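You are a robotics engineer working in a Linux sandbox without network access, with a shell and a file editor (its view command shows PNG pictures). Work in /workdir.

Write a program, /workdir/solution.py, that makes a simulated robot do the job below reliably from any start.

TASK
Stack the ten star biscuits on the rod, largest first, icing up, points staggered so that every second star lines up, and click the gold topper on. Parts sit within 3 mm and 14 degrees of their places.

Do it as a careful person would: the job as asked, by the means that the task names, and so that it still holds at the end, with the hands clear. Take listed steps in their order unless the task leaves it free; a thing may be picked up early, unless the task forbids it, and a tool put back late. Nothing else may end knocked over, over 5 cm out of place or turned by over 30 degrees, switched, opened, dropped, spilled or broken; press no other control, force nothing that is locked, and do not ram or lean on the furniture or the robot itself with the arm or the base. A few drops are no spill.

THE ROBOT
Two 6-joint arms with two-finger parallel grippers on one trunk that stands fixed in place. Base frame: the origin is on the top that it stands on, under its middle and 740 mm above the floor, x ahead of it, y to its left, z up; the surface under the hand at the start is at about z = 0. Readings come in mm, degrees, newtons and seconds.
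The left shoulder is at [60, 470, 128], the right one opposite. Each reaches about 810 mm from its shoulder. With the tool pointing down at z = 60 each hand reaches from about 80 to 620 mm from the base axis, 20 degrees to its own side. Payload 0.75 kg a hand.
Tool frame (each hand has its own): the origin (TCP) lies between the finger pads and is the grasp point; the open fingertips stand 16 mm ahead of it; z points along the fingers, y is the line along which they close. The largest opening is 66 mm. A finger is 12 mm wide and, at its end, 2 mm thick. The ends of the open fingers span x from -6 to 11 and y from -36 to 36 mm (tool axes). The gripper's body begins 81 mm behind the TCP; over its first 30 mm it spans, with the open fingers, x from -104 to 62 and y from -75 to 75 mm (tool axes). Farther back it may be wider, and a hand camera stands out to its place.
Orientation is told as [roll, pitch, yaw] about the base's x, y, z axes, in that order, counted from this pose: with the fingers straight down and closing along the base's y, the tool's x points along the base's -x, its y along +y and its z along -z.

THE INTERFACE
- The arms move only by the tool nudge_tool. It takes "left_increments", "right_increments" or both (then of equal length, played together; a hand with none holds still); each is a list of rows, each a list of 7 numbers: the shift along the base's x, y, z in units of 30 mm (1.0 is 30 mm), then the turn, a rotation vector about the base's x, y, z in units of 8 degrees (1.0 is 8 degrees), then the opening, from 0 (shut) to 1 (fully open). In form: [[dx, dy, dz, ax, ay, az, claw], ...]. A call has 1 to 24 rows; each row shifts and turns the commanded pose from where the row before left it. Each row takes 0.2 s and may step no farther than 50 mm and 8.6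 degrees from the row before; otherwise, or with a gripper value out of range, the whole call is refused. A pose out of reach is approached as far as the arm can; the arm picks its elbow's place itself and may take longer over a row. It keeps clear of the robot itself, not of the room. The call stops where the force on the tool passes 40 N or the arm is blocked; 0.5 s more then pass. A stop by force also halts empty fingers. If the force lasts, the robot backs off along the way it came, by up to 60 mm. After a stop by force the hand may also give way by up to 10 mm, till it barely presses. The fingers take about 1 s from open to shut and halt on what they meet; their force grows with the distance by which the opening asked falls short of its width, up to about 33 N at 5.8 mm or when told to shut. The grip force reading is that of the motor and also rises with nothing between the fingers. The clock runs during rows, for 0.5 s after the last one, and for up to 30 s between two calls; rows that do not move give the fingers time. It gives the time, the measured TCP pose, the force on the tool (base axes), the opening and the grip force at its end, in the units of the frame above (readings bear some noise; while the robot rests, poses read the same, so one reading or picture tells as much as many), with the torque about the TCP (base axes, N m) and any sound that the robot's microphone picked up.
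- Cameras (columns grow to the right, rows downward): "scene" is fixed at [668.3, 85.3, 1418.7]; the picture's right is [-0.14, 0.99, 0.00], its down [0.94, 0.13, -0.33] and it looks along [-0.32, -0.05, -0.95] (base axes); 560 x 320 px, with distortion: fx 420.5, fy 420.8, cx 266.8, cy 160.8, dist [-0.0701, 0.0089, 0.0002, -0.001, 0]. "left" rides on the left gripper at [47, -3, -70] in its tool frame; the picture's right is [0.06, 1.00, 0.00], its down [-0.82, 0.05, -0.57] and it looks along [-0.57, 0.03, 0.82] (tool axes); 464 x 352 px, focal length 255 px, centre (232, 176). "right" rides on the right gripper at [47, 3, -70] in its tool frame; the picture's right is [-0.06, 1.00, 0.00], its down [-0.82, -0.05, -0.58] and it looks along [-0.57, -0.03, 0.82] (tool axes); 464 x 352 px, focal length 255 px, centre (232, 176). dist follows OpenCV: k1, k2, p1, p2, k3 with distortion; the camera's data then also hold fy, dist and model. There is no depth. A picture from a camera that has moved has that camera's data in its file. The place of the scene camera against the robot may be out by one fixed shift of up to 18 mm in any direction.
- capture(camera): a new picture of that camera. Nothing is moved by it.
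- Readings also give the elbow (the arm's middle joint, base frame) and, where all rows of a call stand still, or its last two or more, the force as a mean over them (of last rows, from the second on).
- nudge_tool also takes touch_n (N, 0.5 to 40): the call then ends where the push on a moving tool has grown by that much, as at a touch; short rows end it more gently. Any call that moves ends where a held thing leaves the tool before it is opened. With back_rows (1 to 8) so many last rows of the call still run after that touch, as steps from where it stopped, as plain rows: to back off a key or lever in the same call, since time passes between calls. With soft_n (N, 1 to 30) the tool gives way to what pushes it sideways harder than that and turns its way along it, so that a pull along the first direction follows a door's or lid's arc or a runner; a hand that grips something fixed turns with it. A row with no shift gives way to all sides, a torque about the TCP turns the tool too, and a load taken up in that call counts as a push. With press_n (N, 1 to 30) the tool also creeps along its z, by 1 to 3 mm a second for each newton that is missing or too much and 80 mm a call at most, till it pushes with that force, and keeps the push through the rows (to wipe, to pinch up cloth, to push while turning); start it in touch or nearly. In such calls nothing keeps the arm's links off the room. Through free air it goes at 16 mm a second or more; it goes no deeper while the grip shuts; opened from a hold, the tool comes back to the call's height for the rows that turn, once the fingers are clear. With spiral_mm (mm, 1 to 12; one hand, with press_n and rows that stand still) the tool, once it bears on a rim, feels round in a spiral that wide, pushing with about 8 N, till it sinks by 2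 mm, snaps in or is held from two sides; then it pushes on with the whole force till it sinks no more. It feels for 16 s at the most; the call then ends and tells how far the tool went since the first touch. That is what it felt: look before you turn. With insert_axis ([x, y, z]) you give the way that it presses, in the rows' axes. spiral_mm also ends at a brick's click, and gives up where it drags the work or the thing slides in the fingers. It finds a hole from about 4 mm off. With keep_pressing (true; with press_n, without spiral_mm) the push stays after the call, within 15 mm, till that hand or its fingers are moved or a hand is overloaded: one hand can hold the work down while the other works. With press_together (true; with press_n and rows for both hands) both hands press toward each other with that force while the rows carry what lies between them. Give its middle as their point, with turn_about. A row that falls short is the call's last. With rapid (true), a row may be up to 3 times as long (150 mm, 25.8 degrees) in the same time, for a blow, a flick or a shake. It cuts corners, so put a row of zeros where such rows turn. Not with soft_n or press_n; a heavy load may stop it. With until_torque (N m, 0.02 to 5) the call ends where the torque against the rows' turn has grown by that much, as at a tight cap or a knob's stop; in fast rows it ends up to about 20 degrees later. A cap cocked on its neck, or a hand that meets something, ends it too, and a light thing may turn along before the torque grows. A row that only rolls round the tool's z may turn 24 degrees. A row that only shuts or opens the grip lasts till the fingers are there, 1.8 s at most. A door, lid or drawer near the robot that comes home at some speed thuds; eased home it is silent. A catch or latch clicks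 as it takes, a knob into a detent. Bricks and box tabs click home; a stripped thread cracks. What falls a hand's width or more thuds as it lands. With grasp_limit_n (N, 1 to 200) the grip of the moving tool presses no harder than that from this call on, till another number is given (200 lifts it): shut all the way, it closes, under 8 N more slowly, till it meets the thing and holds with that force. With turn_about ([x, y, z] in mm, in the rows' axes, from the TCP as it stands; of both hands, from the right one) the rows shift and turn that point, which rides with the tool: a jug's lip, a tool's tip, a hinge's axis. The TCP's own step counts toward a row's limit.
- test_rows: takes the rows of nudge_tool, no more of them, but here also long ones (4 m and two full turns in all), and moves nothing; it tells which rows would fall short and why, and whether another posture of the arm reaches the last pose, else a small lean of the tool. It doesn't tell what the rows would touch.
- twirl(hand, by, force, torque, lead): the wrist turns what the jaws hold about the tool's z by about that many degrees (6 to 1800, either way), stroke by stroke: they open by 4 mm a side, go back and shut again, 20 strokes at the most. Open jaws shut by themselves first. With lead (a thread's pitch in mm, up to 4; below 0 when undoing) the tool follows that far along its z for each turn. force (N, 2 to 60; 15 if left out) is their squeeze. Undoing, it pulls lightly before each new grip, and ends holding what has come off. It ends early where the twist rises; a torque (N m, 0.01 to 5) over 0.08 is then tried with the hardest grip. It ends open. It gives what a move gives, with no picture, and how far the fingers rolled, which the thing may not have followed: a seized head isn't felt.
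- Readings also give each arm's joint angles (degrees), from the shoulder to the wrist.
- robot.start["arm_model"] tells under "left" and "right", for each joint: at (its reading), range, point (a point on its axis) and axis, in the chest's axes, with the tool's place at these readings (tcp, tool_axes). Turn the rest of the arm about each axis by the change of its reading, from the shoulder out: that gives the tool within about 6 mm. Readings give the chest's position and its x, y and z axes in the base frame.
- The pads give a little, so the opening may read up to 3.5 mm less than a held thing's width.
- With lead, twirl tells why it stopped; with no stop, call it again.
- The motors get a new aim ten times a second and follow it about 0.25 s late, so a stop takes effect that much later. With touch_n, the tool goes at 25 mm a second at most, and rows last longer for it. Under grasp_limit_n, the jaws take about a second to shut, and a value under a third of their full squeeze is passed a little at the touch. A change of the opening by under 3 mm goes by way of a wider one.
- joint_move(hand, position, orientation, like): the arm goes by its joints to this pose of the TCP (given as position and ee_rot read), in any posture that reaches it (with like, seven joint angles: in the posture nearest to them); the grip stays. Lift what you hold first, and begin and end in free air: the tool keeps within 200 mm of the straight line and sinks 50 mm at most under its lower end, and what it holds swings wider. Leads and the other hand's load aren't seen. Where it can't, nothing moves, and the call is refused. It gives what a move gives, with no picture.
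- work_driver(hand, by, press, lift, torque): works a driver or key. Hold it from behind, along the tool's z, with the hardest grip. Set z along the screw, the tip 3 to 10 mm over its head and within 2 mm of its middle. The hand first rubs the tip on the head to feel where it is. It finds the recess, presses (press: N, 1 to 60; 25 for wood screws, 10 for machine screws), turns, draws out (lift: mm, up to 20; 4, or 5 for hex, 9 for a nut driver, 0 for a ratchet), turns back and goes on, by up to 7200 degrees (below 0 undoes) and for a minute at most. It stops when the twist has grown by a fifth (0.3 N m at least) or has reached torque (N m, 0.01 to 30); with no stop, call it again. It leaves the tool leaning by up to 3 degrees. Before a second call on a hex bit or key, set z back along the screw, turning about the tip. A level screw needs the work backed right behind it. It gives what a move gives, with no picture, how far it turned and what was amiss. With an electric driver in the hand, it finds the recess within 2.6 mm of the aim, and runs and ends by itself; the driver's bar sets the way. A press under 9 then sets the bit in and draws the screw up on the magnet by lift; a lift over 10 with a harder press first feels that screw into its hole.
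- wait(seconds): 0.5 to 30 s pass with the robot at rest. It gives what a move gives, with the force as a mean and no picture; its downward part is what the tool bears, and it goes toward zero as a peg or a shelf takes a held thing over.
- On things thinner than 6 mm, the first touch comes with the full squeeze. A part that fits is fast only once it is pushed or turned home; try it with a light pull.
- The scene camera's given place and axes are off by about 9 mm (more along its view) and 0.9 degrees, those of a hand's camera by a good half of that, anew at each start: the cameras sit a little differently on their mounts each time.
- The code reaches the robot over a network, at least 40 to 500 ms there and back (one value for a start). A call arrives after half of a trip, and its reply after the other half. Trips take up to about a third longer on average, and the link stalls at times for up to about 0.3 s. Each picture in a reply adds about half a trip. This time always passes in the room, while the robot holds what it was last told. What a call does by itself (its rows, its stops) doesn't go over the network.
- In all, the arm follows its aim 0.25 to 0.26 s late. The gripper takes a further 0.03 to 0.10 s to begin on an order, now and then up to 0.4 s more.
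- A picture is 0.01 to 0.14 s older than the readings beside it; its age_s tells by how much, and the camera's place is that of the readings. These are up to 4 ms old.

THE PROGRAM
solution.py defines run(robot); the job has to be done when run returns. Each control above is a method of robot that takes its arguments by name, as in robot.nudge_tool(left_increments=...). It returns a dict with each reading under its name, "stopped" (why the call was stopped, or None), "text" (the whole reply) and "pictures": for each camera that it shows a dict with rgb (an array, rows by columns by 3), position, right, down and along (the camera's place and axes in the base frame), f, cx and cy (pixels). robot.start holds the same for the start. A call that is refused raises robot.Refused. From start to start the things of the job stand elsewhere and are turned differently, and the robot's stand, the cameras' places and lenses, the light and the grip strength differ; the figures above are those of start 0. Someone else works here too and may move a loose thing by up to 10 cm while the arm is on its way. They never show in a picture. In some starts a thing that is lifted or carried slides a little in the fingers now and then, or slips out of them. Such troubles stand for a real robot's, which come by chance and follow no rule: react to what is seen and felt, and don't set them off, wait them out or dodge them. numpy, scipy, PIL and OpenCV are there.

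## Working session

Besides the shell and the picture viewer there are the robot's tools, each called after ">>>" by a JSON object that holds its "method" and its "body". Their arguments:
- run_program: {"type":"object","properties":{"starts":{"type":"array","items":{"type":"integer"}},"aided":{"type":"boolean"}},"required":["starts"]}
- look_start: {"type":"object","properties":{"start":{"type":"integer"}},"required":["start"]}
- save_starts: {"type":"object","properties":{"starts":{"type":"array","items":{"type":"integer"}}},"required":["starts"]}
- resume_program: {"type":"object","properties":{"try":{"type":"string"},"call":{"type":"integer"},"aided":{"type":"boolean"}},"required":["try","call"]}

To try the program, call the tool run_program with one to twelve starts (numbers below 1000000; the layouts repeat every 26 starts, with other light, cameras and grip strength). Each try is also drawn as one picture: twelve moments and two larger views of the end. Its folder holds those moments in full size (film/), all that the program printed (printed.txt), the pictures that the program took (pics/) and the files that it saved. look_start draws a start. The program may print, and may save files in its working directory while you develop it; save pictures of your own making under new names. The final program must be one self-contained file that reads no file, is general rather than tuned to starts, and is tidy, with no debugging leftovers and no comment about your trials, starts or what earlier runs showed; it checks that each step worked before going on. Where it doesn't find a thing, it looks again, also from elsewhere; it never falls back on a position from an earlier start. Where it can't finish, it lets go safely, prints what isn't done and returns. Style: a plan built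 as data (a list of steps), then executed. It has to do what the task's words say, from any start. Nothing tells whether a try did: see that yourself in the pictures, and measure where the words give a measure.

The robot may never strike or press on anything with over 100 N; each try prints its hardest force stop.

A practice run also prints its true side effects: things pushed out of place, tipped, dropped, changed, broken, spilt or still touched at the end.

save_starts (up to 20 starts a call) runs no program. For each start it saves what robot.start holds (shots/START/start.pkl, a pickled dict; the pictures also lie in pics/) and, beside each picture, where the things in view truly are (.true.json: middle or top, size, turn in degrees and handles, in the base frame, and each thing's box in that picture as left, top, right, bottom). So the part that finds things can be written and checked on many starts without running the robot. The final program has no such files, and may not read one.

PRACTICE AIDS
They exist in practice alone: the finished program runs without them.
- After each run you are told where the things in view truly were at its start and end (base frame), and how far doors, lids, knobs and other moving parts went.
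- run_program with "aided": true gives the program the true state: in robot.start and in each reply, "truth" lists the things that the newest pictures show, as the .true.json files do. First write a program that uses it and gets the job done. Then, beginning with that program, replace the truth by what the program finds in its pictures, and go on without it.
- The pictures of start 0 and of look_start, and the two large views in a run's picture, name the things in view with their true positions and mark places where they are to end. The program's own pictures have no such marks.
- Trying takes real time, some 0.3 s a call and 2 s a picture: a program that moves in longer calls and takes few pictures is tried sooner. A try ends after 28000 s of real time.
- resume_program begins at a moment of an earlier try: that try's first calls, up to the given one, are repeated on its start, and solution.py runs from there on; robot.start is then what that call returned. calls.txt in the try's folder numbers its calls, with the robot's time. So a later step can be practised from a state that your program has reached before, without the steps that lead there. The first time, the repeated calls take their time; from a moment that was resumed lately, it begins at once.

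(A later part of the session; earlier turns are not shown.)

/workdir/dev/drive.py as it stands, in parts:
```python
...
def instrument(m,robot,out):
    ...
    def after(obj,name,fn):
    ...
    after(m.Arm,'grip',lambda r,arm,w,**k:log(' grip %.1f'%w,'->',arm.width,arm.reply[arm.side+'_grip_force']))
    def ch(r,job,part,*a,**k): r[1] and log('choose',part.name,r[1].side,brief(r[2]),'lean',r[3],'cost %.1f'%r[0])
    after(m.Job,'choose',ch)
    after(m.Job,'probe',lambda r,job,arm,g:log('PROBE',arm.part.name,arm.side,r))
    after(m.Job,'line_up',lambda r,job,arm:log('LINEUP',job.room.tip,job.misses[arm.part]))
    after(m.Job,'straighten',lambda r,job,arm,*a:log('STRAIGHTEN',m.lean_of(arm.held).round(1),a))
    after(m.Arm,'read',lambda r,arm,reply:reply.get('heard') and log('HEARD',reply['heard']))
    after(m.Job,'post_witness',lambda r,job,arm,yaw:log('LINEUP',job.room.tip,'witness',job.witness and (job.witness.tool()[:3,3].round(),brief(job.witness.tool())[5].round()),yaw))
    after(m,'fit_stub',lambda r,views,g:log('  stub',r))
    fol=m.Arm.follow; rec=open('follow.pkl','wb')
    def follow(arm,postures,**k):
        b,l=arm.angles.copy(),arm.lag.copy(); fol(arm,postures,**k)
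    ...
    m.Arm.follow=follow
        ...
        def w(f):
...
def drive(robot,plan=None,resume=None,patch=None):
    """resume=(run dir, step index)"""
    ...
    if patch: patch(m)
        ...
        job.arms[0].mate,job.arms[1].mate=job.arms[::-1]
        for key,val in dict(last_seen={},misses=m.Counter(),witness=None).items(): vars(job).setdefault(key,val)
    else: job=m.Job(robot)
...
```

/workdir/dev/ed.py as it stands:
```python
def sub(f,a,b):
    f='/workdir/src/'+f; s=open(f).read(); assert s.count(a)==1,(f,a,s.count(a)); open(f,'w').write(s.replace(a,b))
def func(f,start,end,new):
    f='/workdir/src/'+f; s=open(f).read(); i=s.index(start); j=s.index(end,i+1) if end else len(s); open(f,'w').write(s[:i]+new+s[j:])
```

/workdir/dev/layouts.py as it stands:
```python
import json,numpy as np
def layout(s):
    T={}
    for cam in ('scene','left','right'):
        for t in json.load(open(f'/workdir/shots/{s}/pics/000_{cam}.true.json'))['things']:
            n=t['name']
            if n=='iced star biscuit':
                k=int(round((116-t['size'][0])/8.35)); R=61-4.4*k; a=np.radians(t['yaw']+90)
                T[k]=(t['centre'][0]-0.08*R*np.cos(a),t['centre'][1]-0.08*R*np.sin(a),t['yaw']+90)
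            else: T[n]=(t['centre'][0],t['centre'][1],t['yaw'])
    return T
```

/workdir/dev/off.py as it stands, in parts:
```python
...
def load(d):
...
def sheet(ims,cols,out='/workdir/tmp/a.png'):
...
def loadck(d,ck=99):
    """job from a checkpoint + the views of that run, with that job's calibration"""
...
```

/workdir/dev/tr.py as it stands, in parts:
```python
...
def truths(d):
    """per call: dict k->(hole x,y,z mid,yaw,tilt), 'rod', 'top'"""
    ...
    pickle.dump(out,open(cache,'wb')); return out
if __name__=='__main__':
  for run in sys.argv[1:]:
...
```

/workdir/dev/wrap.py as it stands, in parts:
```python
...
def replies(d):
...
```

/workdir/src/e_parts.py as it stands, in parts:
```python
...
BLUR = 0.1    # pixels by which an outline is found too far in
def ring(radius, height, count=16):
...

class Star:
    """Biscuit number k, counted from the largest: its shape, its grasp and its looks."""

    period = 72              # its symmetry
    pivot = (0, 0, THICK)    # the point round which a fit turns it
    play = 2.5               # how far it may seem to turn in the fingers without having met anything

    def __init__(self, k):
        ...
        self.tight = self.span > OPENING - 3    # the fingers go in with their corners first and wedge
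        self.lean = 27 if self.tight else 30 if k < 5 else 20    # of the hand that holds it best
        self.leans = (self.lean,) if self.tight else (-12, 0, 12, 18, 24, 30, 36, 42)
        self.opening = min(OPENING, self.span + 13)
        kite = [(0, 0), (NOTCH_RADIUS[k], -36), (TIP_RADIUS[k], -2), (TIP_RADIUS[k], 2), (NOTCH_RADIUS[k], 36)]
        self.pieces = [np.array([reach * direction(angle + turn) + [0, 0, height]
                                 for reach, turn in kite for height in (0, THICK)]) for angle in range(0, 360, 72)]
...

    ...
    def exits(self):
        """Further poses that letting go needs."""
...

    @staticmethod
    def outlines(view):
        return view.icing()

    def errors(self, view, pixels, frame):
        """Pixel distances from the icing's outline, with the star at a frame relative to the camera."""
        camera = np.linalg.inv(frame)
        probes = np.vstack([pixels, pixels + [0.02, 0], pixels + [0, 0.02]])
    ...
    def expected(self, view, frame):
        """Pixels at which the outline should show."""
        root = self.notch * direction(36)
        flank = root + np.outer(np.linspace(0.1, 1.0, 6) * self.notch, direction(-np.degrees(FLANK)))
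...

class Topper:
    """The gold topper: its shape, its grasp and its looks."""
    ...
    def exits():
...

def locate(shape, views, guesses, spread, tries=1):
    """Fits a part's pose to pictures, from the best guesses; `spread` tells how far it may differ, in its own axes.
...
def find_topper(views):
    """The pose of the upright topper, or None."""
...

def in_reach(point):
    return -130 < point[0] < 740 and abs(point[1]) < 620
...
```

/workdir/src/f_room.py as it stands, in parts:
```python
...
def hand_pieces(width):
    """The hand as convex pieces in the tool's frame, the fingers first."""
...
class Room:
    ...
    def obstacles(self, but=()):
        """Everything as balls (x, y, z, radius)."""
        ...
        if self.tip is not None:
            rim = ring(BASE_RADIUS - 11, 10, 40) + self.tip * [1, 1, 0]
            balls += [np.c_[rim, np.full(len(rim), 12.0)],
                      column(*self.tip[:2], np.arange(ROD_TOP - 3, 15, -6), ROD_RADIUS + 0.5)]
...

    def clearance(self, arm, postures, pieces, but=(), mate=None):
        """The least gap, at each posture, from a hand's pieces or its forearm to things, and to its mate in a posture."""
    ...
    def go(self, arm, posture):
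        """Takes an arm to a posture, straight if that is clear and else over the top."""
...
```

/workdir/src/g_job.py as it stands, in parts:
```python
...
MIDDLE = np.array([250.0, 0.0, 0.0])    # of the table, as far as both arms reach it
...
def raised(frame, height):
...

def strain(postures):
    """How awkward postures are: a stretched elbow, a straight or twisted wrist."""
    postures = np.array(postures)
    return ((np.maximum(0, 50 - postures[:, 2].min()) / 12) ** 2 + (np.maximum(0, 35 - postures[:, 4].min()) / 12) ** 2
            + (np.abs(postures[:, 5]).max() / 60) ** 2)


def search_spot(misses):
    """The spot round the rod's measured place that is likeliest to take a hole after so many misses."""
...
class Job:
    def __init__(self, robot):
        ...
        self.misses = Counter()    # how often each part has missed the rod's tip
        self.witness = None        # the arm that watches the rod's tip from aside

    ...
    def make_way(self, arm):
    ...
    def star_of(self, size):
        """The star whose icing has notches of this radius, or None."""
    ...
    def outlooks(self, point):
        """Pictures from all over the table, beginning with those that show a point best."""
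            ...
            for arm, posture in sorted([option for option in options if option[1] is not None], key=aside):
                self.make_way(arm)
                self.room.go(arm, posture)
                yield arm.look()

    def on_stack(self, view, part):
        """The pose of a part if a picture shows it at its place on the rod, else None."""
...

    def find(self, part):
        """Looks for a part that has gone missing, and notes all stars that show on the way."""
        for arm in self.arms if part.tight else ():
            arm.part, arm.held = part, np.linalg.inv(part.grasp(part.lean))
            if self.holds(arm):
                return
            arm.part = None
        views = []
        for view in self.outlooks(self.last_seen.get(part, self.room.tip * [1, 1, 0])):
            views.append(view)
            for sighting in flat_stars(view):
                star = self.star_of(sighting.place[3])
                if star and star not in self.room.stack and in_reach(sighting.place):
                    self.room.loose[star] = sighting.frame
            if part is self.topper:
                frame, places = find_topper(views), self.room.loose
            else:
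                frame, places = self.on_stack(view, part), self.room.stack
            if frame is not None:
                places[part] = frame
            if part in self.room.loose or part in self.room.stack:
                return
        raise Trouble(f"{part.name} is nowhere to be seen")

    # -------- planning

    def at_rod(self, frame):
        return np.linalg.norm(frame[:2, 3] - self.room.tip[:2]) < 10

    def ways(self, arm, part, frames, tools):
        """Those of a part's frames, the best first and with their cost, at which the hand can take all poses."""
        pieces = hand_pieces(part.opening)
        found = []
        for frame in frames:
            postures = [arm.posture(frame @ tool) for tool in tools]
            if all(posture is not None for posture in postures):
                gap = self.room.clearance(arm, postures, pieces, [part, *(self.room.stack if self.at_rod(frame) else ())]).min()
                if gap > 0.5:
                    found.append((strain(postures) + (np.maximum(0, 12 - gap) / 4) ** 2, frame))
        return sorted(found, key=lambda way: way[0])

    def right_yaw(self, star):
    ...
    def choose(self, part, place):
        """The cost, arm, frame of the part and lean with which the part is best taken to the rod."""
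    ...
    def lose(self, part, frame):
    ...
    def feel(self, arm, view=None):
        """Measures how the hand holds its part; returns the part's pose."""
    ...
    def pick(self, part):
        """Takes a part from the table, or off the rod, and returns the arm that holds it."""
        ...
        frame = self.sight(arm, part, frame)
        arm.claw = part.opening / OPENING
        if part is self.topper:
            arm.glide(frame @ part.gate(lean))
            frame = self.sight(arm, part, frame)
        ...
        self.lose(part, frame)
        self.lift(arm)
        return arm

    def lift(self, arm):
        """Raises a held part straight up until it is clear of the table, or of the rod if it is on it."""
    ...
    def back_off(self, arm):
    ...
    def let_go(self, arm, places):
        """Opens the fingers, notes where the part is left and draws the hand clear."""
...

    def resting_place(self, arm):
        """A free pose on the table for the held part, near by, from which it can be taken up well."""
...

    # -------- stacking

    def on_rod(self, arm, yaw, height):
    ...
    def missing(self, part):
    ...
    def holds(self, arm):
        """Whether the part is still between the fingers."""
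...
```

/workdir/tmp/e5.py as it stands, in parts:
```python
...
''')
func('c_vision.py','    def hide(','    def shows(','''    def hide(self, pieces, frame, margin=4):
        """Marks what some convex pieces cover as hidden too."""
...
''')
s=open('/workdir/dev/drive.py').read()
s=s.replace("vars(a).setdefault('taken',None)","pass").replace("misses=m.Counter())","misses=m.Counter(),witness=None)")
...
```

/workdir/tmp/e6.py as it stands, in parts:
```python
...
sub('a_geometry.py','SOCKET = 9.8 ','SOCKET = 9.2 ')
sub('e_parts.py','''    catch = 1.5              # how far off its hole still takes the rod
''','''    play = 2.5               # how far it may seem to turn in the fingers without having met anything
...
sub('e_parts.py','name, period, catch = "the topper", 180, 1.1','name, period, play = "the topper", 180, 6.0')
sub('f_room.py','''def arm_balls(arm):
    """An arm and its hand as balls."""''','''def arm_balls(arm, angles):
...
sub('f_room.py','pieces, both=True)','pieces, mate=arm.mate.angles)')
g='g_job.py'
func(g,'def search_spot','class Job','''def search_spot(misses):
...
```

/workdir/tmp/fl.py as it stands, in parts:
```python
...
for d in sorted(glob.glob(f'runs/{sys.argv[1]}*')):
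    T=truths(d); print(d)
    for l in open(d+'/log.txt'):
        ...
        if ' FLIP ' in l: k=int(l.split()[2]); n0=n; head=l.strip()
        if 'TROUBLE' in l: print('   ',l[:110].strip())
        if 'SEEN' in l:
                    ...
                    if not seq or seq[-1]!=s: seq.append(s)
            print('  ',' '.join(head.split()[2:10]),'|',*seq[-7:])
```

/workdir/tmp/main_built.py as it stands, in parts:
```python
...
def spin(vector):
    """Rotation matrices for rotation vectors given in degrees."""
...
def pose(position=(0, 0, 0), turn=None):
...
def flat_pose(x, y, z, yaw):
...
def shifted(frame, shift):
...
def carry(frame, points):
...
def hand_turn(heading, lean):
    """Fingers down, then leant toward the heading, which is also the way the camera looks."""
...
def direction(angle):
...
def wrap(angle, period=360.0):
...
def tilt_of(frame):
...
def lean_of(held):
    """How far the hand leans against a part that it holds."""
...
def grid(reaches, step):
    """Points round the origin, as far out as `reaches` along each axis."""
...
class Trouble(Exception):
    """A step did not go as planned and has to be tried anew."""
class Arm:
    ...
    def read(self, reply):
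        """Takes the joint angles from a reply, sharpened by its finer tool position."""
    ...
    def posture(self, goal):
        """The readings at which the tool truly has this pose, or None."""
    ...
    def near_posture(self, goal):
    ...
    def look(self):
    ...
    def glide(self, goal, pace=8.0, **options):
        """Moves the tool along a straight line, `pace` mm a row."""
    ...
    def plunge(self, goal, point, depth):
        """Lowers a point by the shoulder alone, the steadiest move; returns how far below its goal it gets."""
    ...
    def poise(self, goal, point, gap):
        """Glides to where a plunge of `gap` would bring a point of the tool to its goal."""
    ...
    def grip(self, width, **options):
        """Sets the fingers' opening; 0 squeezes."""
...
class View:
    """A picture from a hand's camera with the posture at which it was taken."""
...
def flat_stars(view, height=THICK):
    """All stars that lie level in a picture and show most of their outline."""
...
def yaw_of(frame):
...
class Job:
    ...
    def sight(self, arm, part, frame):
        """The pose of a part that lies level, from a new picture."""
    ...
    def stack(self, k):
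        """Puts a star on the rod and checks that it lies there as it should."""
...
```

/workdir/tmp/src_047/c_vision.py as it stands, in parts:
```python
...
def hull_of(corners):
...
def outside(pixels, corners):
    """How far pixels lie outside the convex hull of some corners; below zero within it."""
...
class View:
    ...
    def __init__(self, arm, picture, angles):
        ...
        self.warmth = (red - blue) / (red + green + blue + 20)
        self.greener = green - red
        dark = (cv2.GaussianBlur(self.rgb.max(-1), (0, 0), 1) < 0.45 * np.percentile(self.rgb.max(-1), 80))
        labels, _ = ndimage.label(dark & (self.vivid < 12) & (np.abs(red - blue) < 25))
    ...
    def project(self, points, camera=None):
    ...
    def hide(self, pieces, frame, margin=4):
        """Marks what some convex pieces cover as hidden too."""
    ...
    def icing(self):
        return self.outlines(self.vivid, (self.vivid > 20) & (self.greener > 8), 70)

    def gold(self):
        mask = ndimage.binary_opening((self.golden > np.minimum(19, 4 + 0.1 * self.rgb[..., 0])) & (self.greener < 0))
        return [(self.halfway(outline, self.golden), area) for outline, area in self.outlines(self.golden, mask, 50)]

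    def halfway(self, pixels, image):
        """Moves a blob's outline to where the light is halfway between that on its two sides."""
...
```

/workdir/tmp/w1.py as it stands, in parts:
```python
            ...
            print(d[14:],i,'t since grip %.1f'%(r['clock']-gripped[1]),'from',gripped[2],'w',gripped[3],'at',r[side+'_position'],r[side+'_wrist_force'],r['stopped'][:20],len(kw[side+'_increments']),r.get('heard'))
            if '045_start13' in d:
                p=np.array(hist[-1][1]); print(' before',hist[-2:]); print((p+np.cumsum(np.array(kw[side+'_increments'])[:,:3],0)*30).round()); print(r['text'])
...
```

```bash
cd /workdir
cat > tmp/c1.py <<'EOF'
import sys,glob; sys.path.insert(0,'/workdir/dev')
from off import *
ims=[]; 
for d in sorted(glob.glob('runs/04[78]*'))[::2]:
    f=open(d+'/replies.pkl','rb'); i=-1; best=None
    while i<130:
        name,kw,r=pickle.load(f); i+=1
        if name=='capture' and i>55 and best is None: best=r['pictures'][kw['camera']]['rgb']
    rgb=best.astype(np.float32); R,G,B=np.moveaxis(rgb,-1,0); S=R+G+B+20
    red=(R-G)/S; warm=(R-B)/S; mix=(R-.6*G-.4*B)/S
    row=[best[:200,:,::-1]]+[cv2.cvtColor(np.clip(x[:200]*k,0,255).astype(np.uint8),cv2.COLOR_GRAY2BGR) for x,k in ((red,1000),)]
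    ims.append(cv2.resize(np.hstack(row),None,fx=.75,fy=.75,interpolation=cv2.INTER_AREA))
    lit=rgb.max(-1)>90; v=(G-.4*R-.6*B)
    print(d[5:],'table red %.3f warm %.2f'%(np.median(red[lit]),np.median(warm[lit])),'p90 red %.3f'%np.percentile(red[lit],85),'dough red',np.percentile(red[lit&(red>np.median(red[lit])+.05)],[30,50,80]).round(3))
sheet(ims,2)
EOF
python tmp/c1.py
```

```text
047_start16 table red 0.015 warm 0.03 p90 red 0.031 dough red [0.13 0.14 0.17]
047_start19 table red 0.028 warm 0.06 p90 red 0.054 dough red [0.12 0.16 0.2 ]
047_start20 table red 0.017 warm 0.02 p90 red 0.022 dough red [0.14 0.16 0.17]
047_start23 table red 0.024 warm 0.05 p90 red 0.040 dough red [0.14 0.16 0.17]
047_start25 table red -0.003 warm -0.01 p90 red 0.014 dough red [0.15 0.17 0.18]
048_start0 table red 0.027 warm 0.05 p90 red 0.039 dough red [0.19 0.2  0.21]
048_start10 table red 0.022 warm 0.06 p90 red 0.032 dough red [0.14 0.18 0.19]
048_start25 table red -0.003 warm -0.01 p90 red 0.014 dough red [0.15 0.17 0.18]
048_start4 table red 0.008 warm 0.02 p90 red 0.015 dough red [0.12 0.13 0.14]
048_start6 table red 0.014 warm 0.03 p90 red 0.021 dough red [0.13 0.13 0.14]
```

View /workdir/tmp/a.png

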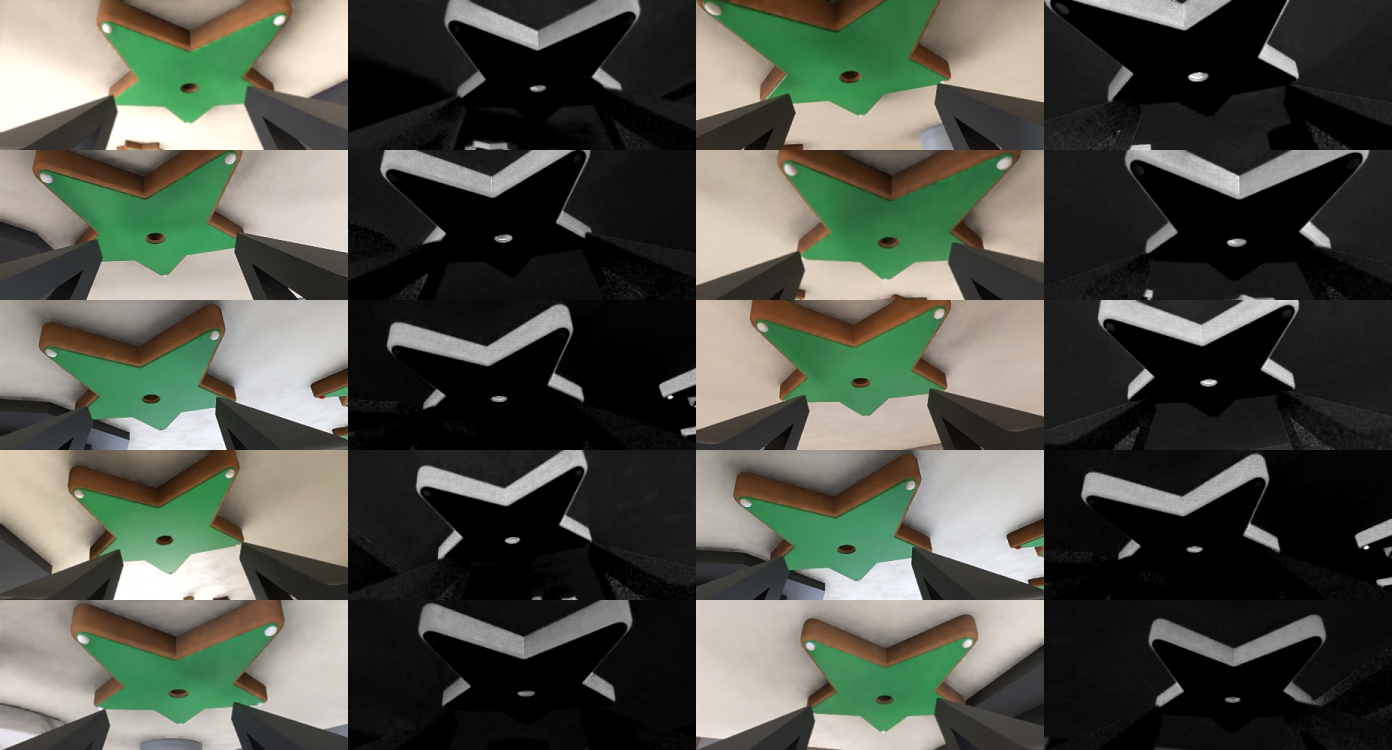

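```bash
cd /workdir && cat > tmp/e7.py <<'EOF'
import sys; sys.path.insert(0,'/workdir/dev')
from ed import *
sub('c_vision.py','''        self.greener = green - red
''','''        self.redness = (red - green) / (red + green + blue + 20)
        self.iced = (self.vivid > 20) & (green > red + 8)
        self.baked = (self.redness > 0.095) & (self.golden < 12)
''')
sub('c_vision.py','(self.vivid > 20) & (self.greener > 8), 70)','self.iced, 70)')
sub('c_vision.py','(self.greener < 0))','(self.redness > 0))')
sub('c_vision.py','''    def halfway(self''','''    def dough(self):
        image, mask = self.redness - 0.03, ndimage.binary_opening(self.baked)
        return [(self.halfway(outline, image), area) for outline, area in self.outlines(image, mask, 70)]

    def halfway(self''')
e='e_parts.py'
sub(e,'''class Star:
''','''class Solid:
    """A part made of convex pieces and known by its silhouette."""

    pieces = ()
    upturned = False

    def errors(self, view, pixels, frame):
        """Pixel distances from the outline, with the part at a frame relative to the camera, and which of them to trust."""
        distances = [outside(pixels, view.project(carry(frame, piece), np.eye(4))) for piece in self.pieces]
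        return np.min(distances, 0) + BLUR, np.ones(len(pixels), bool)

    def expected(self, view, frame):
        """Pixels at which the outline should show."""
        hulls = [hull_of(view.project(carry(frame, piece), np.eye(4))) for piece in self.pieces]
        pixels = np.vstack([hull + (np.roll(hull, -1, 0) - hull) * share for hull in hulls for share in (0.2, 0.5, 0.8)])
        return pixels[self.errors(view, pixels, frame)[0] > BLUR - 0.01]


class Star(Solid):
''')
sub(e,'''its shape, its grasp and its looks."""

    period = 72''','''its shape, its grasp and its looks.

    It is known by its icing, unless it lies upturned; its frame is then under the icing.
    """

    period = 72''')
sub(e,'kite = [(0, 0), (NOTCH_RADIUS[k], -36),','kite = [(NOTCH_RADIUS[k], 180), (NOTCH_RADIUS[k], -36),')
sub(e,'''(TIP_RADIUS[k], -2), (TIP_RADIUS[k], 2), (NOTCH''','''(TIP_RADIUS[k], -2), (TIP_RADIUS[k], 2),
                (NOTCH''')
sub(e,'''    @staticmethod
    def outlines(view):
        return view.icing()

    def errors(self, view, pixels, frame):
        """Pixel distances from the icing's outline, with the star at a frame relative to the camera."""
''','''    def outlines(self, view):
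        return view.dough() if self.upturned else view.icing()

    def errors(self, view, pixels, frame):
        if self.upturned:
            return super().errors(view, pixels, frame)
''')
sub(e,'''        """Pixels at which the outline should show."""
        root =''','''        if self.upturned:
            return super().expected(view, frame)
        root =''')
sub(e,'class Topper:','class Topper(Solid):')
func(e,'''
    def errors(self, view, pixels, frame):
        distances = [outside''','def locate(','\n\n')
sub(e,'''def in_reach(point):''','''def find_stray(star, views):
    """The pose of a star that may lie anyhow, from pictures in which all known things are hidden, or None.

    Random poses near unexplained patches of biscuit are bred until one fits all pictures.
    """
    cameras = np.array([view.camera for view in views])
    kinds = [np.pad(np.select([view.hidden, view.iced, view.baked], [0, 3, 2], 1), 1) for view in views]
    worth = np.array([[0, -1, 1, -0.5], [0, -1, -0.5, 1], [0, -1, 1, 1]])    # of each kind: in dough, icing or either
    notch, random = NOTCH_RADIUS[star.k], np.random.default_rng(len(views))
    inner, outer = (np.array([notch * reach * direction(angle + turn) for reach, turn in spots for angle in range(0, 360, 72)])
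                    for spots in ([(0.75, 36), (1.05, 17), (1.05, -17), (1.55, 0)], [(1.3, 36), (1.7, 17), (1.7, -17), (2.2, 0)]))
    points = np.array([[spots + [0, 0, side * THICK / 2] for side in (-1, 1)] for spots in (inner, outer)])

    def look_up(points):
        for view, camera, kind in zip(views, cameras, kinds):
            pixels = np.clip(view.project(points, camera) + 1, 0, np.subtract(kind.shape[::-1], 1)).astype(int)
            yield camera, kind[pixels[..., 1], pixels[..., 0]]

    def judge(middles, turns):
        """How well poses fit, and how many pictures' worth of them is in sight."""
        score = seen = 0
        for camera, kind in look_up(np.einsum("nij,abpj->nabpi", turns, points) + middles[:, None, None, None]):
            facing = ((camera[:3, 3] - middles) * turns[..., 2]).sum(1) > 0
            inside = worth[np.where(facing[:, None], [2, 1], [0, 2])[..., None], kind[:, 0]]
            score = score + inside.mean((1, 2)) - (kind[:, 1] > 1).all(1).mean(1)
            seen = seen + (kind[:, 0] > 0).mean((1, 2))
        return score, seen

    def breed(middles, turns, steps):
        for step in steps:
            fittest = np.argsort(-judge(middles, turns)[0])[np.arange(1200) % 40]
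            noise = random.normal(size=(2, 1200, 3)) * step * (np.arange(1200) >= 40)[:, None]
            middles, turns = middles[fittest] + noise[0] * notch / 60, spin(noise[1]) @ turns[fittest]
        return middles, turns

    spots = grid((430, 620, 24), 8) + [300, 0, 30]
    votes = sum(worth[2, kind] for _, kind in look_up(spots))
    fits = []
    while votes.max() >= 2 and len(fits) < 6:
        spot = spots[votes == votes.max()][:1] if fits else spots[[ndimage.uniform_filter1d(votes, 7).argmax()]]
        near = np.linalg.norm(spots - spot, axis=1) < 3 * notch
        middles = spots[random.choice(np.flatnonzero(near & (votes >= votes[near].max() - 1)), 6000)]
        middles, turns = breed(middles, Rotation.random(6000, random).as_matrix(), np.geomspace(14, 1, 10))
        (score,), (seen,) = judge(middles[:1], turns[:1])
        fits.append((score / max(seen, 2.5), pose(middles[0], turns[0]) @ pose([0, 0, -THICK / 2])))
        votes[near] = 0
    return max(fits, key=lambda fit: fit[0], default=(0, None))


def in_reach(point):''')
EOF
python tmp/e7.py && cat > tmp/s3.py <<'EOF'
import sys,time; sys.path.insert(0,'/workdir/dev')
from off import *
from tr import truths
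def report(job,views,k,tr,tag,known):
    st=job.stars[k]; st.__init__(k)
    for v in views:
        for p,f in known:
            if p is not st: v.hide(p.pieces,f,2)
        v.hide([np.vstack([m.ring(4,22,8),m.ring(4,153,8)])],m.pose(job.room.tip*[1,1,0]),2)
    t0=time.process_time(); sc,f=m.find_stray(st,views)
    if f is None: return print(tag,'none')
    mid=m.carry(f,[0,0,6]); top=m.carry(f,st.corners)[:,2]
    print(tag,len(views),'sc %.2f'%sc,mid.round(),'tilt %.0f'%m.tilt_of(f),'z %.0f..%.0f'%(top.min(),top.max()),'| true',tr[[0,1,2,4]].round(),'%.1fs'%(time.process_time()-t0))
    return f
if __name__=='__main__':
  for d,k,a in (('048_start6',0,82),('045_start12',1,126),('045_start13',0,74)):
    job,views=loadck(d); T=truths('runs/'+d); ns=[n for n in sorted(views) if n>=a and views[n].camera[2,3]>200]
    tr=next(T[n][k] for n in range(a+6,len(T)) if k in T[n])
    for cnt in (3,5,8,12):
        report(job,[views[n] for n in ns[:cnt]],k,tr,d,[*job.room.loose.items(),*job.room.stack.items()])
EOF
python tmp/s3.py
```

```text
048_start6 3 sc 0.62 [448.  13.   3.] tilt 176 z -8..13 | true [444.  19.   6. 180.] 1.6s
048_start6 5 sc 0.94 [448.  12.   4.] tilt 178 z -4..12 | true [444.  19.   6. 180.] 2.1s
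048_start6 8 sc 1.00 [450.  13.   7.] tilt 173 z -6..19 | true [444.  19.   6. 180.] 7.1s
048_start6 12 sc 1.00 [450.  12.   6.] tilt 173 z -7..20 | true [444.  19.   6. 180.] 10.1s
045_start12 3 sc 0.92 [129. 139.  50.] tilt 90 z 1..106 | true [130. 146.  48.  90.] 0.9s
045_start12 5 sc 0.95 [131. 139.  49.] tilt 92 z -0..105 | true [130. 146.  48.  90.] 2.2s
045_start12 8 sc 0.92 [130. 139.  46.] tilt 92 z -1..103 | true [130. 146.  48.  90.] 3.0s
045_start12 12 sc 0.92 [130. 139.  49.] tilt 91 z 1..106 | true [130. 146.  48.  90.] 11.8s
045_start13 none
045_start13 5 sc 1.00 [333. -11.  23.] tilt 18 z -0..47 | true [333. -14.  22.  19.] 1.2s
045_start13 8 sc 0.99 [330. -12.  22.] tilt 18 z -1..46 | true [333. -14.  22.  19.] 6.9s
045_start13 12 sc 0.99 [331. -11.  22.] tilt 20 z -3..48 | true [333. -14.  22.  19.] 11.6s
```

```bash
cd /workdir && cat > tmp/e8.py <<'EOF'
import sys; sys.path.insert(0,'/workdir/dev')
from ed import *
func('e_parts.py','def find_stray','def in_reach','''def find_stray(star, views):
    """The pose of a star that may lie anyhow, from pictures in which all known things are hidden, or None.

    Random poses near unexplained patches of biscuit are bred until one fits all pictures.
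    """
    cameras, random = [view.camera for view in views], np.random.default_rng(len(views))
    kinds = [np.pad(np.select([view.hidden, view.iced, view.baked], [0, 3, 2], 1), 1) for view in views]
    worth = np.array([[0, -1, 1, -0.5], [0, -1, -0.5, 1], [0, -1, 1, 1]])    # of each kind for dough, icing or either
    notch = NOTCH_RADIUS[star.k]
    inner, outer = [(0.8, 36), (1.1, 17), (1.1, -17), (1.65, 0)], [(1.2, 36), (1.55, 17), (1.55, -17), (2.1, 0)]
    points = np.array([[[notch * reach * direction(angle + turn) + [0, 0, side * THICK / 2]
                         for reach, turn in spots for angle in range(0, 360, 72)] for side in (-1, 1)] for spots in (inner, outer)])

    def look_up(places):
        for view, camera, kind in zip(views, cameras, kinds):
            pixels = np.clip(view.project(places, camera) + 1, 0, np.subtract(kind.shape[::-1], 1)).astype(int)
            yield camera, kind[pixels[..., 1], pixels[..., 0]]

    def judge(middles, turns):
        """How well poses fit, and how many pictures' worth of each is in sight."""
        places = np.einsum("nij,abpj->nabpi", turns, points) + middles[:, None, None, None]
        score, seen = 0.15 * np.minimum(0, places[:, 0, ..., 2].min((1, 2))), 0
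        for camera, kind in look_up(places):
            facing = ((camera[:3, 3] - middles) * turns[..., 2]).sum(1) > 0
            inside = worth[np.where(facing[:, None], [2, 1], [0, 2])[..., None], kind[:, 0]]
            score = score + inside.mean((1, 2)) - (kind[:, 1] > 1).all(1).mean(1)
            seen = seen + (kind[:, 0] > 0).mean((1, 2))
        return score, seen

    spots = grid((430, 620, 24), 8) + [300, 0, 30]
    votes = sum(worth[2, kind] for _, kind in look_up(spots))
    for _ in range(6):
        if votes.max() < 2:
            break
        near = np.linalg.norm(spots - spots[random.choice(np.flatnonzero(votes == votes.max()))], axis=1) < 3 * notch
        middles = spots[random.choice(np.flatnonzero(near & (votes >= votes.max() - 1)), 6000)]
        turns, votes[near] = Rotation.random(6000, random).as_matrix(), 0
        for step in np.geomspace(14, 0.7, 12):
            fittest = np.argsort(-judge(middles, turns)[0])[np.arange(1000) % 40]
            noise = random.normal(size=(2, 1000, 3)) * step * (np.arange(1000) >= 40)[:, None]
            middles, turns = middles[fittest] + noise[0] * notch / 60, spin(noise[1]) @ turns[fittest]
        score, seen = judge(middles[:1], turns[:1])
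        if score[0] > 0.75 * max(seen[0], 2.5):
            return pose(middles[0], turns[0]) @ pose([0, 0, -THICK / 2])
    return None


''')
EOF
python tmp/e8.py && sed -i 's/sc,f=m.find_stray(st,views)/f=m.find_stray(st,views)/; s/.sc %.2f.%sc,//' tmp/s3.py && python tmp/s3.py && cat > tmp/s4.py <<'EOF'
import sys; sys.path.insert(0,'/workdir/tmp')
from s3 import *
import copy
def survey_views(d):
    n0,job=pickle.load(open(f'runs/{d}/ck1.pkl','rb')); arms={a.side:a for a in job.arms}; f=open(f'runs/{d}/replies.pkl','rb'); vs=[]
    for i in range(n0):
        name,kw,x=pickle.load(f)
        if name=='capture': a=arms[kw['camera']]; vs.append(m.View(a,x['pictures'][a.side],a.angles))
        else:
            for a in arms.values(): a.read(x)
    return job,vs
for d in sys.argv[1:]:
    job,vs=survey_views(d); out=[]
    for st in job.stars:
        st.__init__(st.k); F=job.room.loose[st]; p=F[:3,3]+np.random.normal(size=3)*[50,50,0]
        def aside(v):
            s=m.carry(np.linalg.inv(v.camera),p); return np.linalg.norm(s-s[2]*np.array([0,-.2,1]))+.5*abs(s[2])
        order=[copy.copy(v) for v in sorted(vs,key=aside)]
        for v in order:
            for q,f in job.room.loose.items():
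                if q is not st: v.hide(q.pieces,f,2)
        t0=time.process_time(); r='none'
        for cnt in (3,5,7,9,11,15):
            f=m.find_stray(st,order[:cnt])
            if f is not None:
                r='%d:%.0f/%.0f/%.0f'%(cnt,np.linalg.norm(f[:2,3]-F[:2,3]),m.wrap(m.yaw_of(f)-m.yaw_of(F),72),m.carry(f,st.corners)[:,2].max()); break
        out.append(r)
    print(d,*out,flush=True)
EOF
(python tmp/s4.py 048_start0 047_start19 048_start4 > tmp/d1.txt & python tmp/s4.py 048_start3 048_start21 047_start25 > tmp/d2.txt; wait); cat tmp/d1.txt tmp/d2.txt
```

```text
048_start6 none
048_start6 5 [446.  15.  11.] tilt 176 z 1..22 | true [444.  19.   6. 180.] 1.6s
048_start6 8 [447.  12.   6.] tilt 179 z -0..13 | true [444.  19.   6. 180.] 2.1s
048_start6 12 [449.  11.   6.] tilt 180 z -0..12 | true [444.  19.   6. 180.] 2.5s
045_start12 3 [128. 141.  49.] tilt 91 z 2..106 | true [130. 146.  48.  90.] 1.0s
045_start12 5 [130. 140.  51.] tilt 92 z 3..108 | true [130. 146.  48.  90.] 1.4s
045_start12 8 [130. 139.  49.] tilt 92 z 1..106 | true [130. 146.  48.  90.] 1.8s
045_start12 12 [130. 139.  50.] tilt 91 z 2..107 | true [130. 146.  48.  90.] 2.5s
045_start13 none
045_start13 5 [330. -13.  22.] tilt 19 z -1..48 | true [333. -14.  22.  19.] 1.3s
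045_start13 8 [330. -13.  22.] tilt 18 z -1..46 | true [333. -14.  22.  19.] 1.8s
045_start13 12 [330. -12.  22.] tilt 17 z 0..45 | true [333. -14.  22.  19.] 2.3s
Still running in the background as job /tmp/bash_jobs.1000/4fa547fc2c60 (pid 11040).
```

```bash
cd /workdir && cat tmp/d1.txt tmp/d2.txt; top -bn1 | head -12
```

```text
048_start0 3:0/-1/17 5:2/-2/15 3:1/2/26 5:1/0/21 7:2/-0/18 7:2/1/19 3:1/0/16 7:1/1/15 none none
047_start19 3:1/0/20 7:4/-2/20 5:1/-2/14 5:1/-2/14 3:1/-2/15 7:4/1/23 3:4/1/20 none none none
048_start3 3:3/2/25 3:1/-1/20 5:1/2/22 3:1/-1/17 3:3/-2/21 none 3:2/-2/18 none none none
048_start21 3:3/-3/18 7:1/1/16 3:3/-2/21 7:1/1/17 3:4/-1/26 7:2/1/19 none 3:2/0/14 none none
top - 05:14:40 up 10:36,  0 users,  load average: 2.29, 1.88, 1.27
Tasks: 78 total, 4 running, 74 sleep, 0 d-sleep, 0 stopped, 0 zombie
%Cpu(s): 71.1 us,  0.0 sy,  0.0 ni,  0.0 id,  0.0 wa,  0.0 hi,  0.0 si, 28.9 st 
MiB Mem :   3987.3 total,   2862.9 free,    903.3 used,    461.1 buff/cache     
MiB Swap:      0.0 total,      0.0 free,      0.0 used.   3084.0 avail Mem 

  PID USER      PR  NI    VIRT    RES    SHR S  %CPU  %MEM     TIME+ COMMAND
11053 agent     20   0  725612 341832  48864 R  86.5   8.4   8:32.01 python3.13
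11054 agent     20   0  725784 341232  49048 R  67.3   8.4   8:30.70 python3.13
    1 root      10 -10   69832  14172   9632 S   0.0   0.3   3:18.91 process_a+
    2 root      20   0       0      0      0 S   0.0   0.0   0:00.01 kthreadd
    3 root      20   0       0      0      0 S   0.0   0.0   0:00.00 pool_work+
```

```bash
cd /workdir && pkill -f s4.py; cat > tmp/e9.py <<'EOF'
import sys; sys.path.insert(0,'/workdir/dev')
from ed import *
e='e_parts.py'; g='g_job.py'
func(e,'    inner, outer = [(0.8, 36)','    def look_up','''    inner = 0.9 * ICING_NOTCH[star.k] * np.array([direction(36), 1.35 * direction(17), 1.35 * direction(-17), [2, 0, 0]])
    outer = (1.1 * notch + 2) * np.array([direction(36), 1.35 * direction(17), 1.35 * direction(-17), [1.85, 0, 0]])
    points = np.array([[np.vstack(spots @ spin([[0, 0, turn] for turn in range(0, 360, 72)])) + [0, 0, side * THICK / 2]
                        for side in (-1, 1)] for spots in (inner, outer)])

''')
sub(e,'score[0] > 0.75 * max','score[0] > 0.62 * max')
sub(e,'''        self.lean = 27 if self.tight''','''        self.lean = 27 if self.tight''')
sub('f_room.py','''            rim = ring(BASE_RADIUS - 11, 10, 40) + self.tip * [1, 1, 0]
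            balls += [np.c_[rim, np.full(len(rim), 12.0)],''','''            rim = ring(BASE_RADIUS - 11, 10, 40) + self.tip * [1, 1, 0]
            balls += [np.c_[rim, np.full(len(rim), 12.0)],''')
sub('f_room.py','''    def clearance(self''','''    def space(self, spots, but=()):
        """How far spots on the table lie from the nearest thing."""
        balls = self.obstacles(but)
        return (np.linalg.norm(spots[..., None, :2] - balls[:, :2], axis=-1) - balls[:, 3]).min(-1)

    def hide(self, view):
        """Marks the rod and all parts whose place is known as hidden in a picture."""
        view.hide([np.vstack([ring(ROD_RADIUS, 0), ring(ROD_RADIUS, BASE_TOP - ROD_TOP)])], pose(self.tip), 2)
        for part, frame in [*self.loose.items(), *self.stack.items()]:
            view.hide(part.pieces, frame, 2)

    def clearance(self''')
sub(g,'''        self.witness = None        # the arm''','''        self.searches = Counter()  # how often each part has been sought since it was last lifted
        self.vain = []             # postures in which a grasp came to nothing
        self.witness = None        # the arm''')
func(g,'    def find(self, part):','    # -------- planning','''    def find(self, part):
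        """Looks for a part that has gone missing, and notes all stars that show on the way."""
        for arm in self.arms if part.tight else ():
            arm.part, arm.held = part, np.linalg.inv(part.grasp(part.lean))
            if self.holds(arm):
                return
            arm.part = None
            arm.grip(OPENING)
        self.searches[part] += 1
        awkward, part.upturned, views = self.searches[part] % 3 == 0, False, []
        for view in self.outlooks(self.last_seen.get(part, self.room.tip * [1, 1, 0])):
            views.append(view)
            for sighting in flat_stars(view):
                star = self.star_of(sighting.place[3])
                if star and star not in self.room.stack and in_reach(sighting.place) and not (star is part and awkward):
                    self.room.loose[star] = sighting.frame
            if part is self.topper:
                frame, places = find_topper(views), self.room.loose
            else:
                frame, places = self.on_stack(view, part), self.room.stack
            if frame is not None:
                places[part] = frame
            if not self.missing(part):
                return
            self.room.hide(view)
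            frame = find_stray(part, views[-12:]) if part is not self.topper and len(views) % 2 == 0 else None
            if frame is not None and not self.at_rod(frame):
                middle = carry(frame, [0, 0, THICK / 2])
                if awkward or abs(frame[2, 2]) < 0.97 or middle[2] > THICK + 2:
                    self.shove(part, frame)
                    raise Trouble(f"{part.name} did not lie flat and free")
                self.room.loose[part], part.upturned = flat_pose(*middle[:2], 0, yaw_of(frame)), frame[2, 2] < 0
                return
        raise Trouble(f"{part.name} is nowhere to be seen")

''')
sub(g,'''    def ways(self, arm, part, frames, tools):
        """Those of a part's frames, the best first and with their cost, at which the hand can take all poses."""
        pieces = hand_pieces(part.opening)
''','''    def ways(self, arm, part, frames, tools, opening=None):
        """Those of a part's frames, the best first and with their cost, at which the hand can take all poses."""
        pieces = hand_pieces(part.opening if opening is None else opening)
''')
sub(g,'''                if gap > 0.5:
                    found.append((strain(postures) + (np.maximum(0, 12 - gap) / 4) ** 2, frame))
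''','''                if gap > 0.5:
                    failures = sum(np.abs(postures[0] - vain).max() < 15 for vain in self.vain)
                    found.append((strain(postures) + (max(0, 12 - gap) / 4) ** 2 + 6 * failures, frame))
''')
func(g,'def strain','def search_spot','''def strain(postures):
    """How awkward postures are: a stretched or folded elbow, a straight or twisted wrist."""
    _, _, elbow, _, wrist, roll = np.transpose(postures)
    excesses = [(50 - elbow.min()) / 12, (elbow.max() - 138) / 3, (35 - wrist.min()) / 12, np.abs(roll).max() / 60]
    return (np.maximum(0, excesses) ** 2).sum()


''')
sub(g,'''        arm.claw = part.opening / OPENING
''','''        arm.claw = part.opening / OPENING
        self.vain.append(arm.near_posture(frame @ part.grasp(lean)))
''')
sub(g,'''        self.lift(arm)
        return arm
''','''        self.lift(arm)
        self.vain, self.searches[part] = [], 0
        return arm
''')
func(g,'    def resting_place','    # -------- stacking','''    def resting_place(self, arm, tools, margin):
        """A free frame on the table, near by, at which the hand can take some poses and its part be taken up well."""
        part, options = arm.part, []
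        spots = grid((200, 360, 0), 40) + [300, 0, 0]
        spots = spots[self.room.space(spots) > np.linalg.norm(part.corners[:, :2], axis=1).max() + margin]
        for spot in sorted(spots, key=lambda spot: np.linalg.norm(spot - arm.tool()[:3, 3])):
            frames = [flat_pose(*spot, yaw) for yaw in range(0, 360, 30)]
            for cost, frame in self.ways(arm, part, frames, tools)[:1]:
                options.append((cost + self.choose(part, frame)[0], frame))
            if any(cost < 5 + len(options) for cost, _ in options) or len(options) > 30:
                break
        if not options:
            raise Trouble(f"there is no place to put {part.name} down")
        return min(options, key=lambda option: option[0])[1]

    def set_down(self, arm):
        """Puts the held part on a free place of the table."""
        self.make_way(arm)
        grasp = np.linalg.inv(arm.held)
        frame = self.resting_place(arm, [grasp, raised(grasp, 45)] + arm.part.exits(), 15)
        self.room.go(arm, arm.posture(raised(frame @ grasp, 45)))
        self.feel(arm)
        goal = frame @ np.linalg.inv(arm.held)
        arm.poise(goal, arm.held[:3, 3], 8)
        arm.plunge(goal, arm.held[:3, 3], 1.0)
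        self.let_go(arm, self.room.loose)

    # -------- righting a fallen star

    def strokes(self, star, frame):
        """Ways to push a star to free table, the best first, as the fingertips' first and last place."""
        middle, radius, options = carry(frame, [0, 0, THICK / 2]), TIP_RADIUS[star.k], []
        corners = carry(frame, star.corners) - middle
        rise, upright = corners[:, 2].max() - THICK / 2, abs(frame[2, 2]) < 0.6
        for heading, length, lower in product(range(0, 360, 15), radius + np.arange(0, 80, 25), (4, -1, -6)):
            way = direction(heading)
            path = middle + np.outer(np.linspace(0.2, 1, 5), length * way)
            crowding = np.maximum(0, radius + 10 - self.room.space(path, [star]))
            cost = crowding.mean() + 2 * crowding[-1] + length / 10 + np.linalg.norm(path[-1] - MIDDLE) / 15 - lower
            if upright:    # it falls with that side up from which it is pushed
                cost += 50 * np.linalg.norm(way + frame[:3, 2])
            level = np.r_[middle[:2], max(4, middle[2] + 0.4 * rise - lower)]
            options.append((cost, level + ((corners @ way).min() - 13 - rise / 4) * way, level + (length - 0.4 * radius) * way))
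        return [stroke for _, *stroke in sorted(options, key=lambda option: option[0])]

    def shove(self, star, frame):
        """Pushes a star over, or off what it lies on, with the shut fingers."""
        self.room.loose[star] = frame
        try:
            for start, end in self.strokes(star, frame)[:150]:
                options = []
                for arm, heading, lean in product(self.arms, range(0, 360, 45), (0, 25)):
                    tool = pose(turn=hand_turn(heading, lean)) @ pose(-(TIP_FRONT + TIP_BACK) / 2)
                    tools = [shifted(tool, spot) for spot in (start + [0, 0, 60], *np.linspace(start, end, 4))]
                    options += [(cost, arm, tools) for cost, _ in self.ways(arm, star, [np.eye(4)], tools, 0)]
                if options:
                    _, arm, tools = min(options, key=lambda option: option[0])
                    self.make_way(arm)
                    arm.grip(0)
                    self.room.go(arm, arm.posture(tools[0]))
                    for tool in (tools[1], tools[-1]):
                        arm.glide(tool, 5)
                    frame = pose(end)
                    self.back_off(arm)
                    return
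        finally:
            self.lose(star, frame)

    # -------- stacking
''' .replace('    # -------- stacking\n',''))
sub(g,'''                self.make_way(arm)
                self.room.go(arm, posture)
                yield''','''                self.make_way(arm)
                arm.claw = 1.0
                self.room.go(arm, posture)
                yield''')
sub(g,'''            arm.part = None
            arm.grip(OPENING)
''','''            arm.part = None
''')
EOF
python tmp/e9.py && python - <<'EOF'
s=open('/workdir/dev/drive.py').read()
s=s.replace("misses=m.Counter(),witness=None)","misses=m.Counter(),witness=None,searches=m.Counter(),vain=[])")
s=s.replace("    after(m,'fit_stub'","""    after(m,'find_stray',lambda r,star,views:log('  stray',star.name,len(views),None if r is None else (m.carry(r,[0,0,6]).round(),round(m.tilt_of(r)))))
    after(m.Job,'shove',lambda r,job,star,f:log('SHOVED',star.name,job.last_seen[star].round()))
    after(m,'fit_stub'""")
open('/workdir/dev/drive.py','w').write(s)
EOF
cat > dev/flip.py <<'EOF'
"""flip rig: picks a star and somersaults it, again and again; truth tells the outcome"""
import numpy as np, drive
def plan(m,jobs):
    from main import pose,spin,carry,hand_turn,PINCH,TIP_RADIUS,THICK,lean_of,hand_pieces,raised,shifted,grid,flat_pose,Trouble
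    m.Job.right_yaw=lambda job,s:0
    def swing(arm,pitches,press=0.5):
        star=arm.part; pinch=carry(np.linalg.inv(arm.held),PINCH); body=np.vstack(hand_pieces(66)[2:])
        def hand(pitch,lean):
            turn=spin([0,pitch,0]); low=(star.corners@turn.T); low=low[low[:,2].argmin()]
            spot=turn@pinch-low+[-TIP_RADIUS[star.k],0,-press]; spot[1]=0
            return pose(spot-hand_turn(0,lean)@PINCH,hand_turn(0,lean))
        def lean(p): return next(l for l in range(-66,0,2) if carry(hand(p,l),body)[:,2].min()>8)
        first=lean_of(arm.held)-lean(115)
        return [hand(first+p,max(lean(first+p),lean(115))) for p in pitches],lean(115),first
    def turn(job,k,variant):
        star=job.stars[k]
        if job.missing(star): job.find(star)
        arm=next((a for a in job.arms if a.part),None) or job.pick(star)
        tools,lean,first=swing(arm,dict(A=(0,11,25,40,60),B=(0,11,25,40),C=(0,11,25,40),N=(0,))[variant])
        out=shifted(tools[-1]@pose([0,0,-40]),[0,0,-10])
        frame=job.resting_place(arm,[raised(tools[0],40),*tools,out],25)
        m.log('FLIP',k,arm.side,variant,'up' if not star.upturned else 'down','rel %.0f lean %d first %.0f'%(lean_of(arm.held),lean,first),frame[:2,3],m.yaw_of(frame))
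        job.room.go(arm,arm.posture(raised(frame@tools[0],40)))
        arm.glide(raised(frame@tools[0],8))
        try:
            if variant=='C': arm.grip(0,grasp_limit_n=6)
            for t in tools[:2]: arm.glide(frame@t,2)
            if variant!='C': arm.grip(66)
            arm.look()
            for t in tools[2:]: arm.glide(frame@t,2); arm.look()
            if variant=='B': arm.grip(0,grasp_limit_n=8); arm.look()
        except Trouble: pass
        arm.grip(66); arm.part=None; job.lose(star,frame)
        arm.glide(frame@out,4); arm.look(); arm.glide(raised(arm.tool(),60)); arm.look(); job.robot.capture(camera='scene'); m.log('SEEN',k)
    m.Job.turn=turn
    return [('survey',)]+[('turn',*j) for j in jobs]
EOF
cat > solution.py <<'EOF'
import sys,os; sys.path.insert(0,'/workdir/dev'); import drive, flip
def run(robot):
    y=round(robot.start['left_position'][1]*10)%3
    drive.drive(robot,lambda m:flip.plan(m,[(0,v) for v in ('ABCABC','BCABCA','CABCAB')[y]]+[(2,'N'),(2,'N'),(2,'N')]),patch=lambda m:setattr(m,'TRIES',6))
EOF
sed -i "s/' '.join(head.split()\[2:10\])/' '.join(head.split()[2:12])/; s/seq\[-7:\]/seq[-8:]/; s/if 'TROUBLE' in l: print/if 'TROUBLE' in l or 'SHOVED' in l or 'BUG' in l or ('stray' in l and 'None' not in l): print/; s/l\[:110\].strip())/l[:90].strip().replace('array',''),next((T[i][k][[0,1,2,4]].round() for i in range(n,min(n+12,len(T))) if k in T[i]),''))/; s/T=truths(d); print(d)/T=truths(d); print(d); k=0/" tmp/fl.py
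python - <<'EOF'
import sys; sys.path.insert(0,'/workdir/dev')
from off import *
import time
# offline check of shove planning on the two known strays
for d,k,mid,tilt in (('045_start12',1,None,None),('045_start13',0,None,None)):
    job,views=loadck(d); st=job.stars[k]
    for s in job.stars: s.__init__(s.k)
    job.vain=[]; job.arms[0].mate,job.arms[1].mate=job.arms[::-1]
    a=126 if k else 74; ns=[n for n in sorted(views) if n>=a and views[n].camera[2,3]>200][:6]
    for n in ns: job.room.hide(views[n])
    f=m.find_stray(st,[views[n] for n in ns]); print(d,m.carry(f,[0,0,6]),f[:3,2],'rod',job.room.tip,'topper',job.room.loose[job.topper][:2,3])
    log=[]
    m.Arm.grip=lambda *a,**k:None; m.Arm.travel=lambda arm,*p:setattr(arm,'angles',p[-1])
    def gl(arm,goal,*a): log.append((arm.side,m.carry(goal,m.TIP_BACK).round())); arm.angles=arm.near_posture(goal)
    m.Arm.glide=gl; t0=time.time(); job.shove(st,f); print(log,time.time()-t0)
EOF
python tmp/s3.py | cut -c1-110
```

```text
045_start12 [127.15 140.55  48.36] [ 0.51  0.86 -0.02] rod [192.38 -38.03 152.33] topper [ 80.36 155.74]
[('left', array([127., 205.,  65.])), ('left', array([127., 112.,  65.])), ('left', array([127., 112.,  81.])), ('left', array([127., 112., 126.]))] 0.8239667415618896
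045_start13 [330.74 -13.56  21.47] [ 0.33 -0.07  0.94] rod [236.76 -60.75 152.49] topper [377.46 355.85]
[('left', array([278.,  39.,  23.])), ('left', array([353., -36.,  23.])), ('left', array([353., -36.,  39.])), ('left', array([340., -23.,  80.]))] 0.9529604911804199
048_start6 none
048_start6 5 [445.  13.   9.] tilt 178 z 1..16 | true [444.  19.   6. 180.] 2.1s
048_start6 8 [447.   9.   7.] tilt 178 z -0..15 | true [444.  19.   6. 180.] 2.8s
048_start6 12 [447.  10.   7.] tilt 179 z 0..14 | true [444.  19.   6. 180.] 3.8s
045_start12 3 [127. 141.  50.] tilt 91 z 3..107 | true [130. 146.  48.  90.] 1.5s
045_start12 5 [127. 141.  50.] tilt 91 z 2..106 | true [130. 146.  48.  90.] 2.1s
045_start12 8 [127. 141.  50.] tilt 91 z 3..107 | true [130. 146.  48.  90.] 2.9s
045_start12 12 [130. 139.  49.] tilt 92 z 1..105 | true [130. 146.  48.  90.] 3.9s
045_start13 none
045_start13 5 [331. -13.  22.] tilt 18 z 0..47 | true [333. -14.  22.  19.] 2.1s
045_start13 8 [331. -14.  22.] tilt 20 z -2..48 | true [333. -14.  22.  19.] 2.9s
045_start13 12 [331. -14.  23.] tilt 20 z -2..50 | true [333. -14.  22.  19.] 3.9s
```

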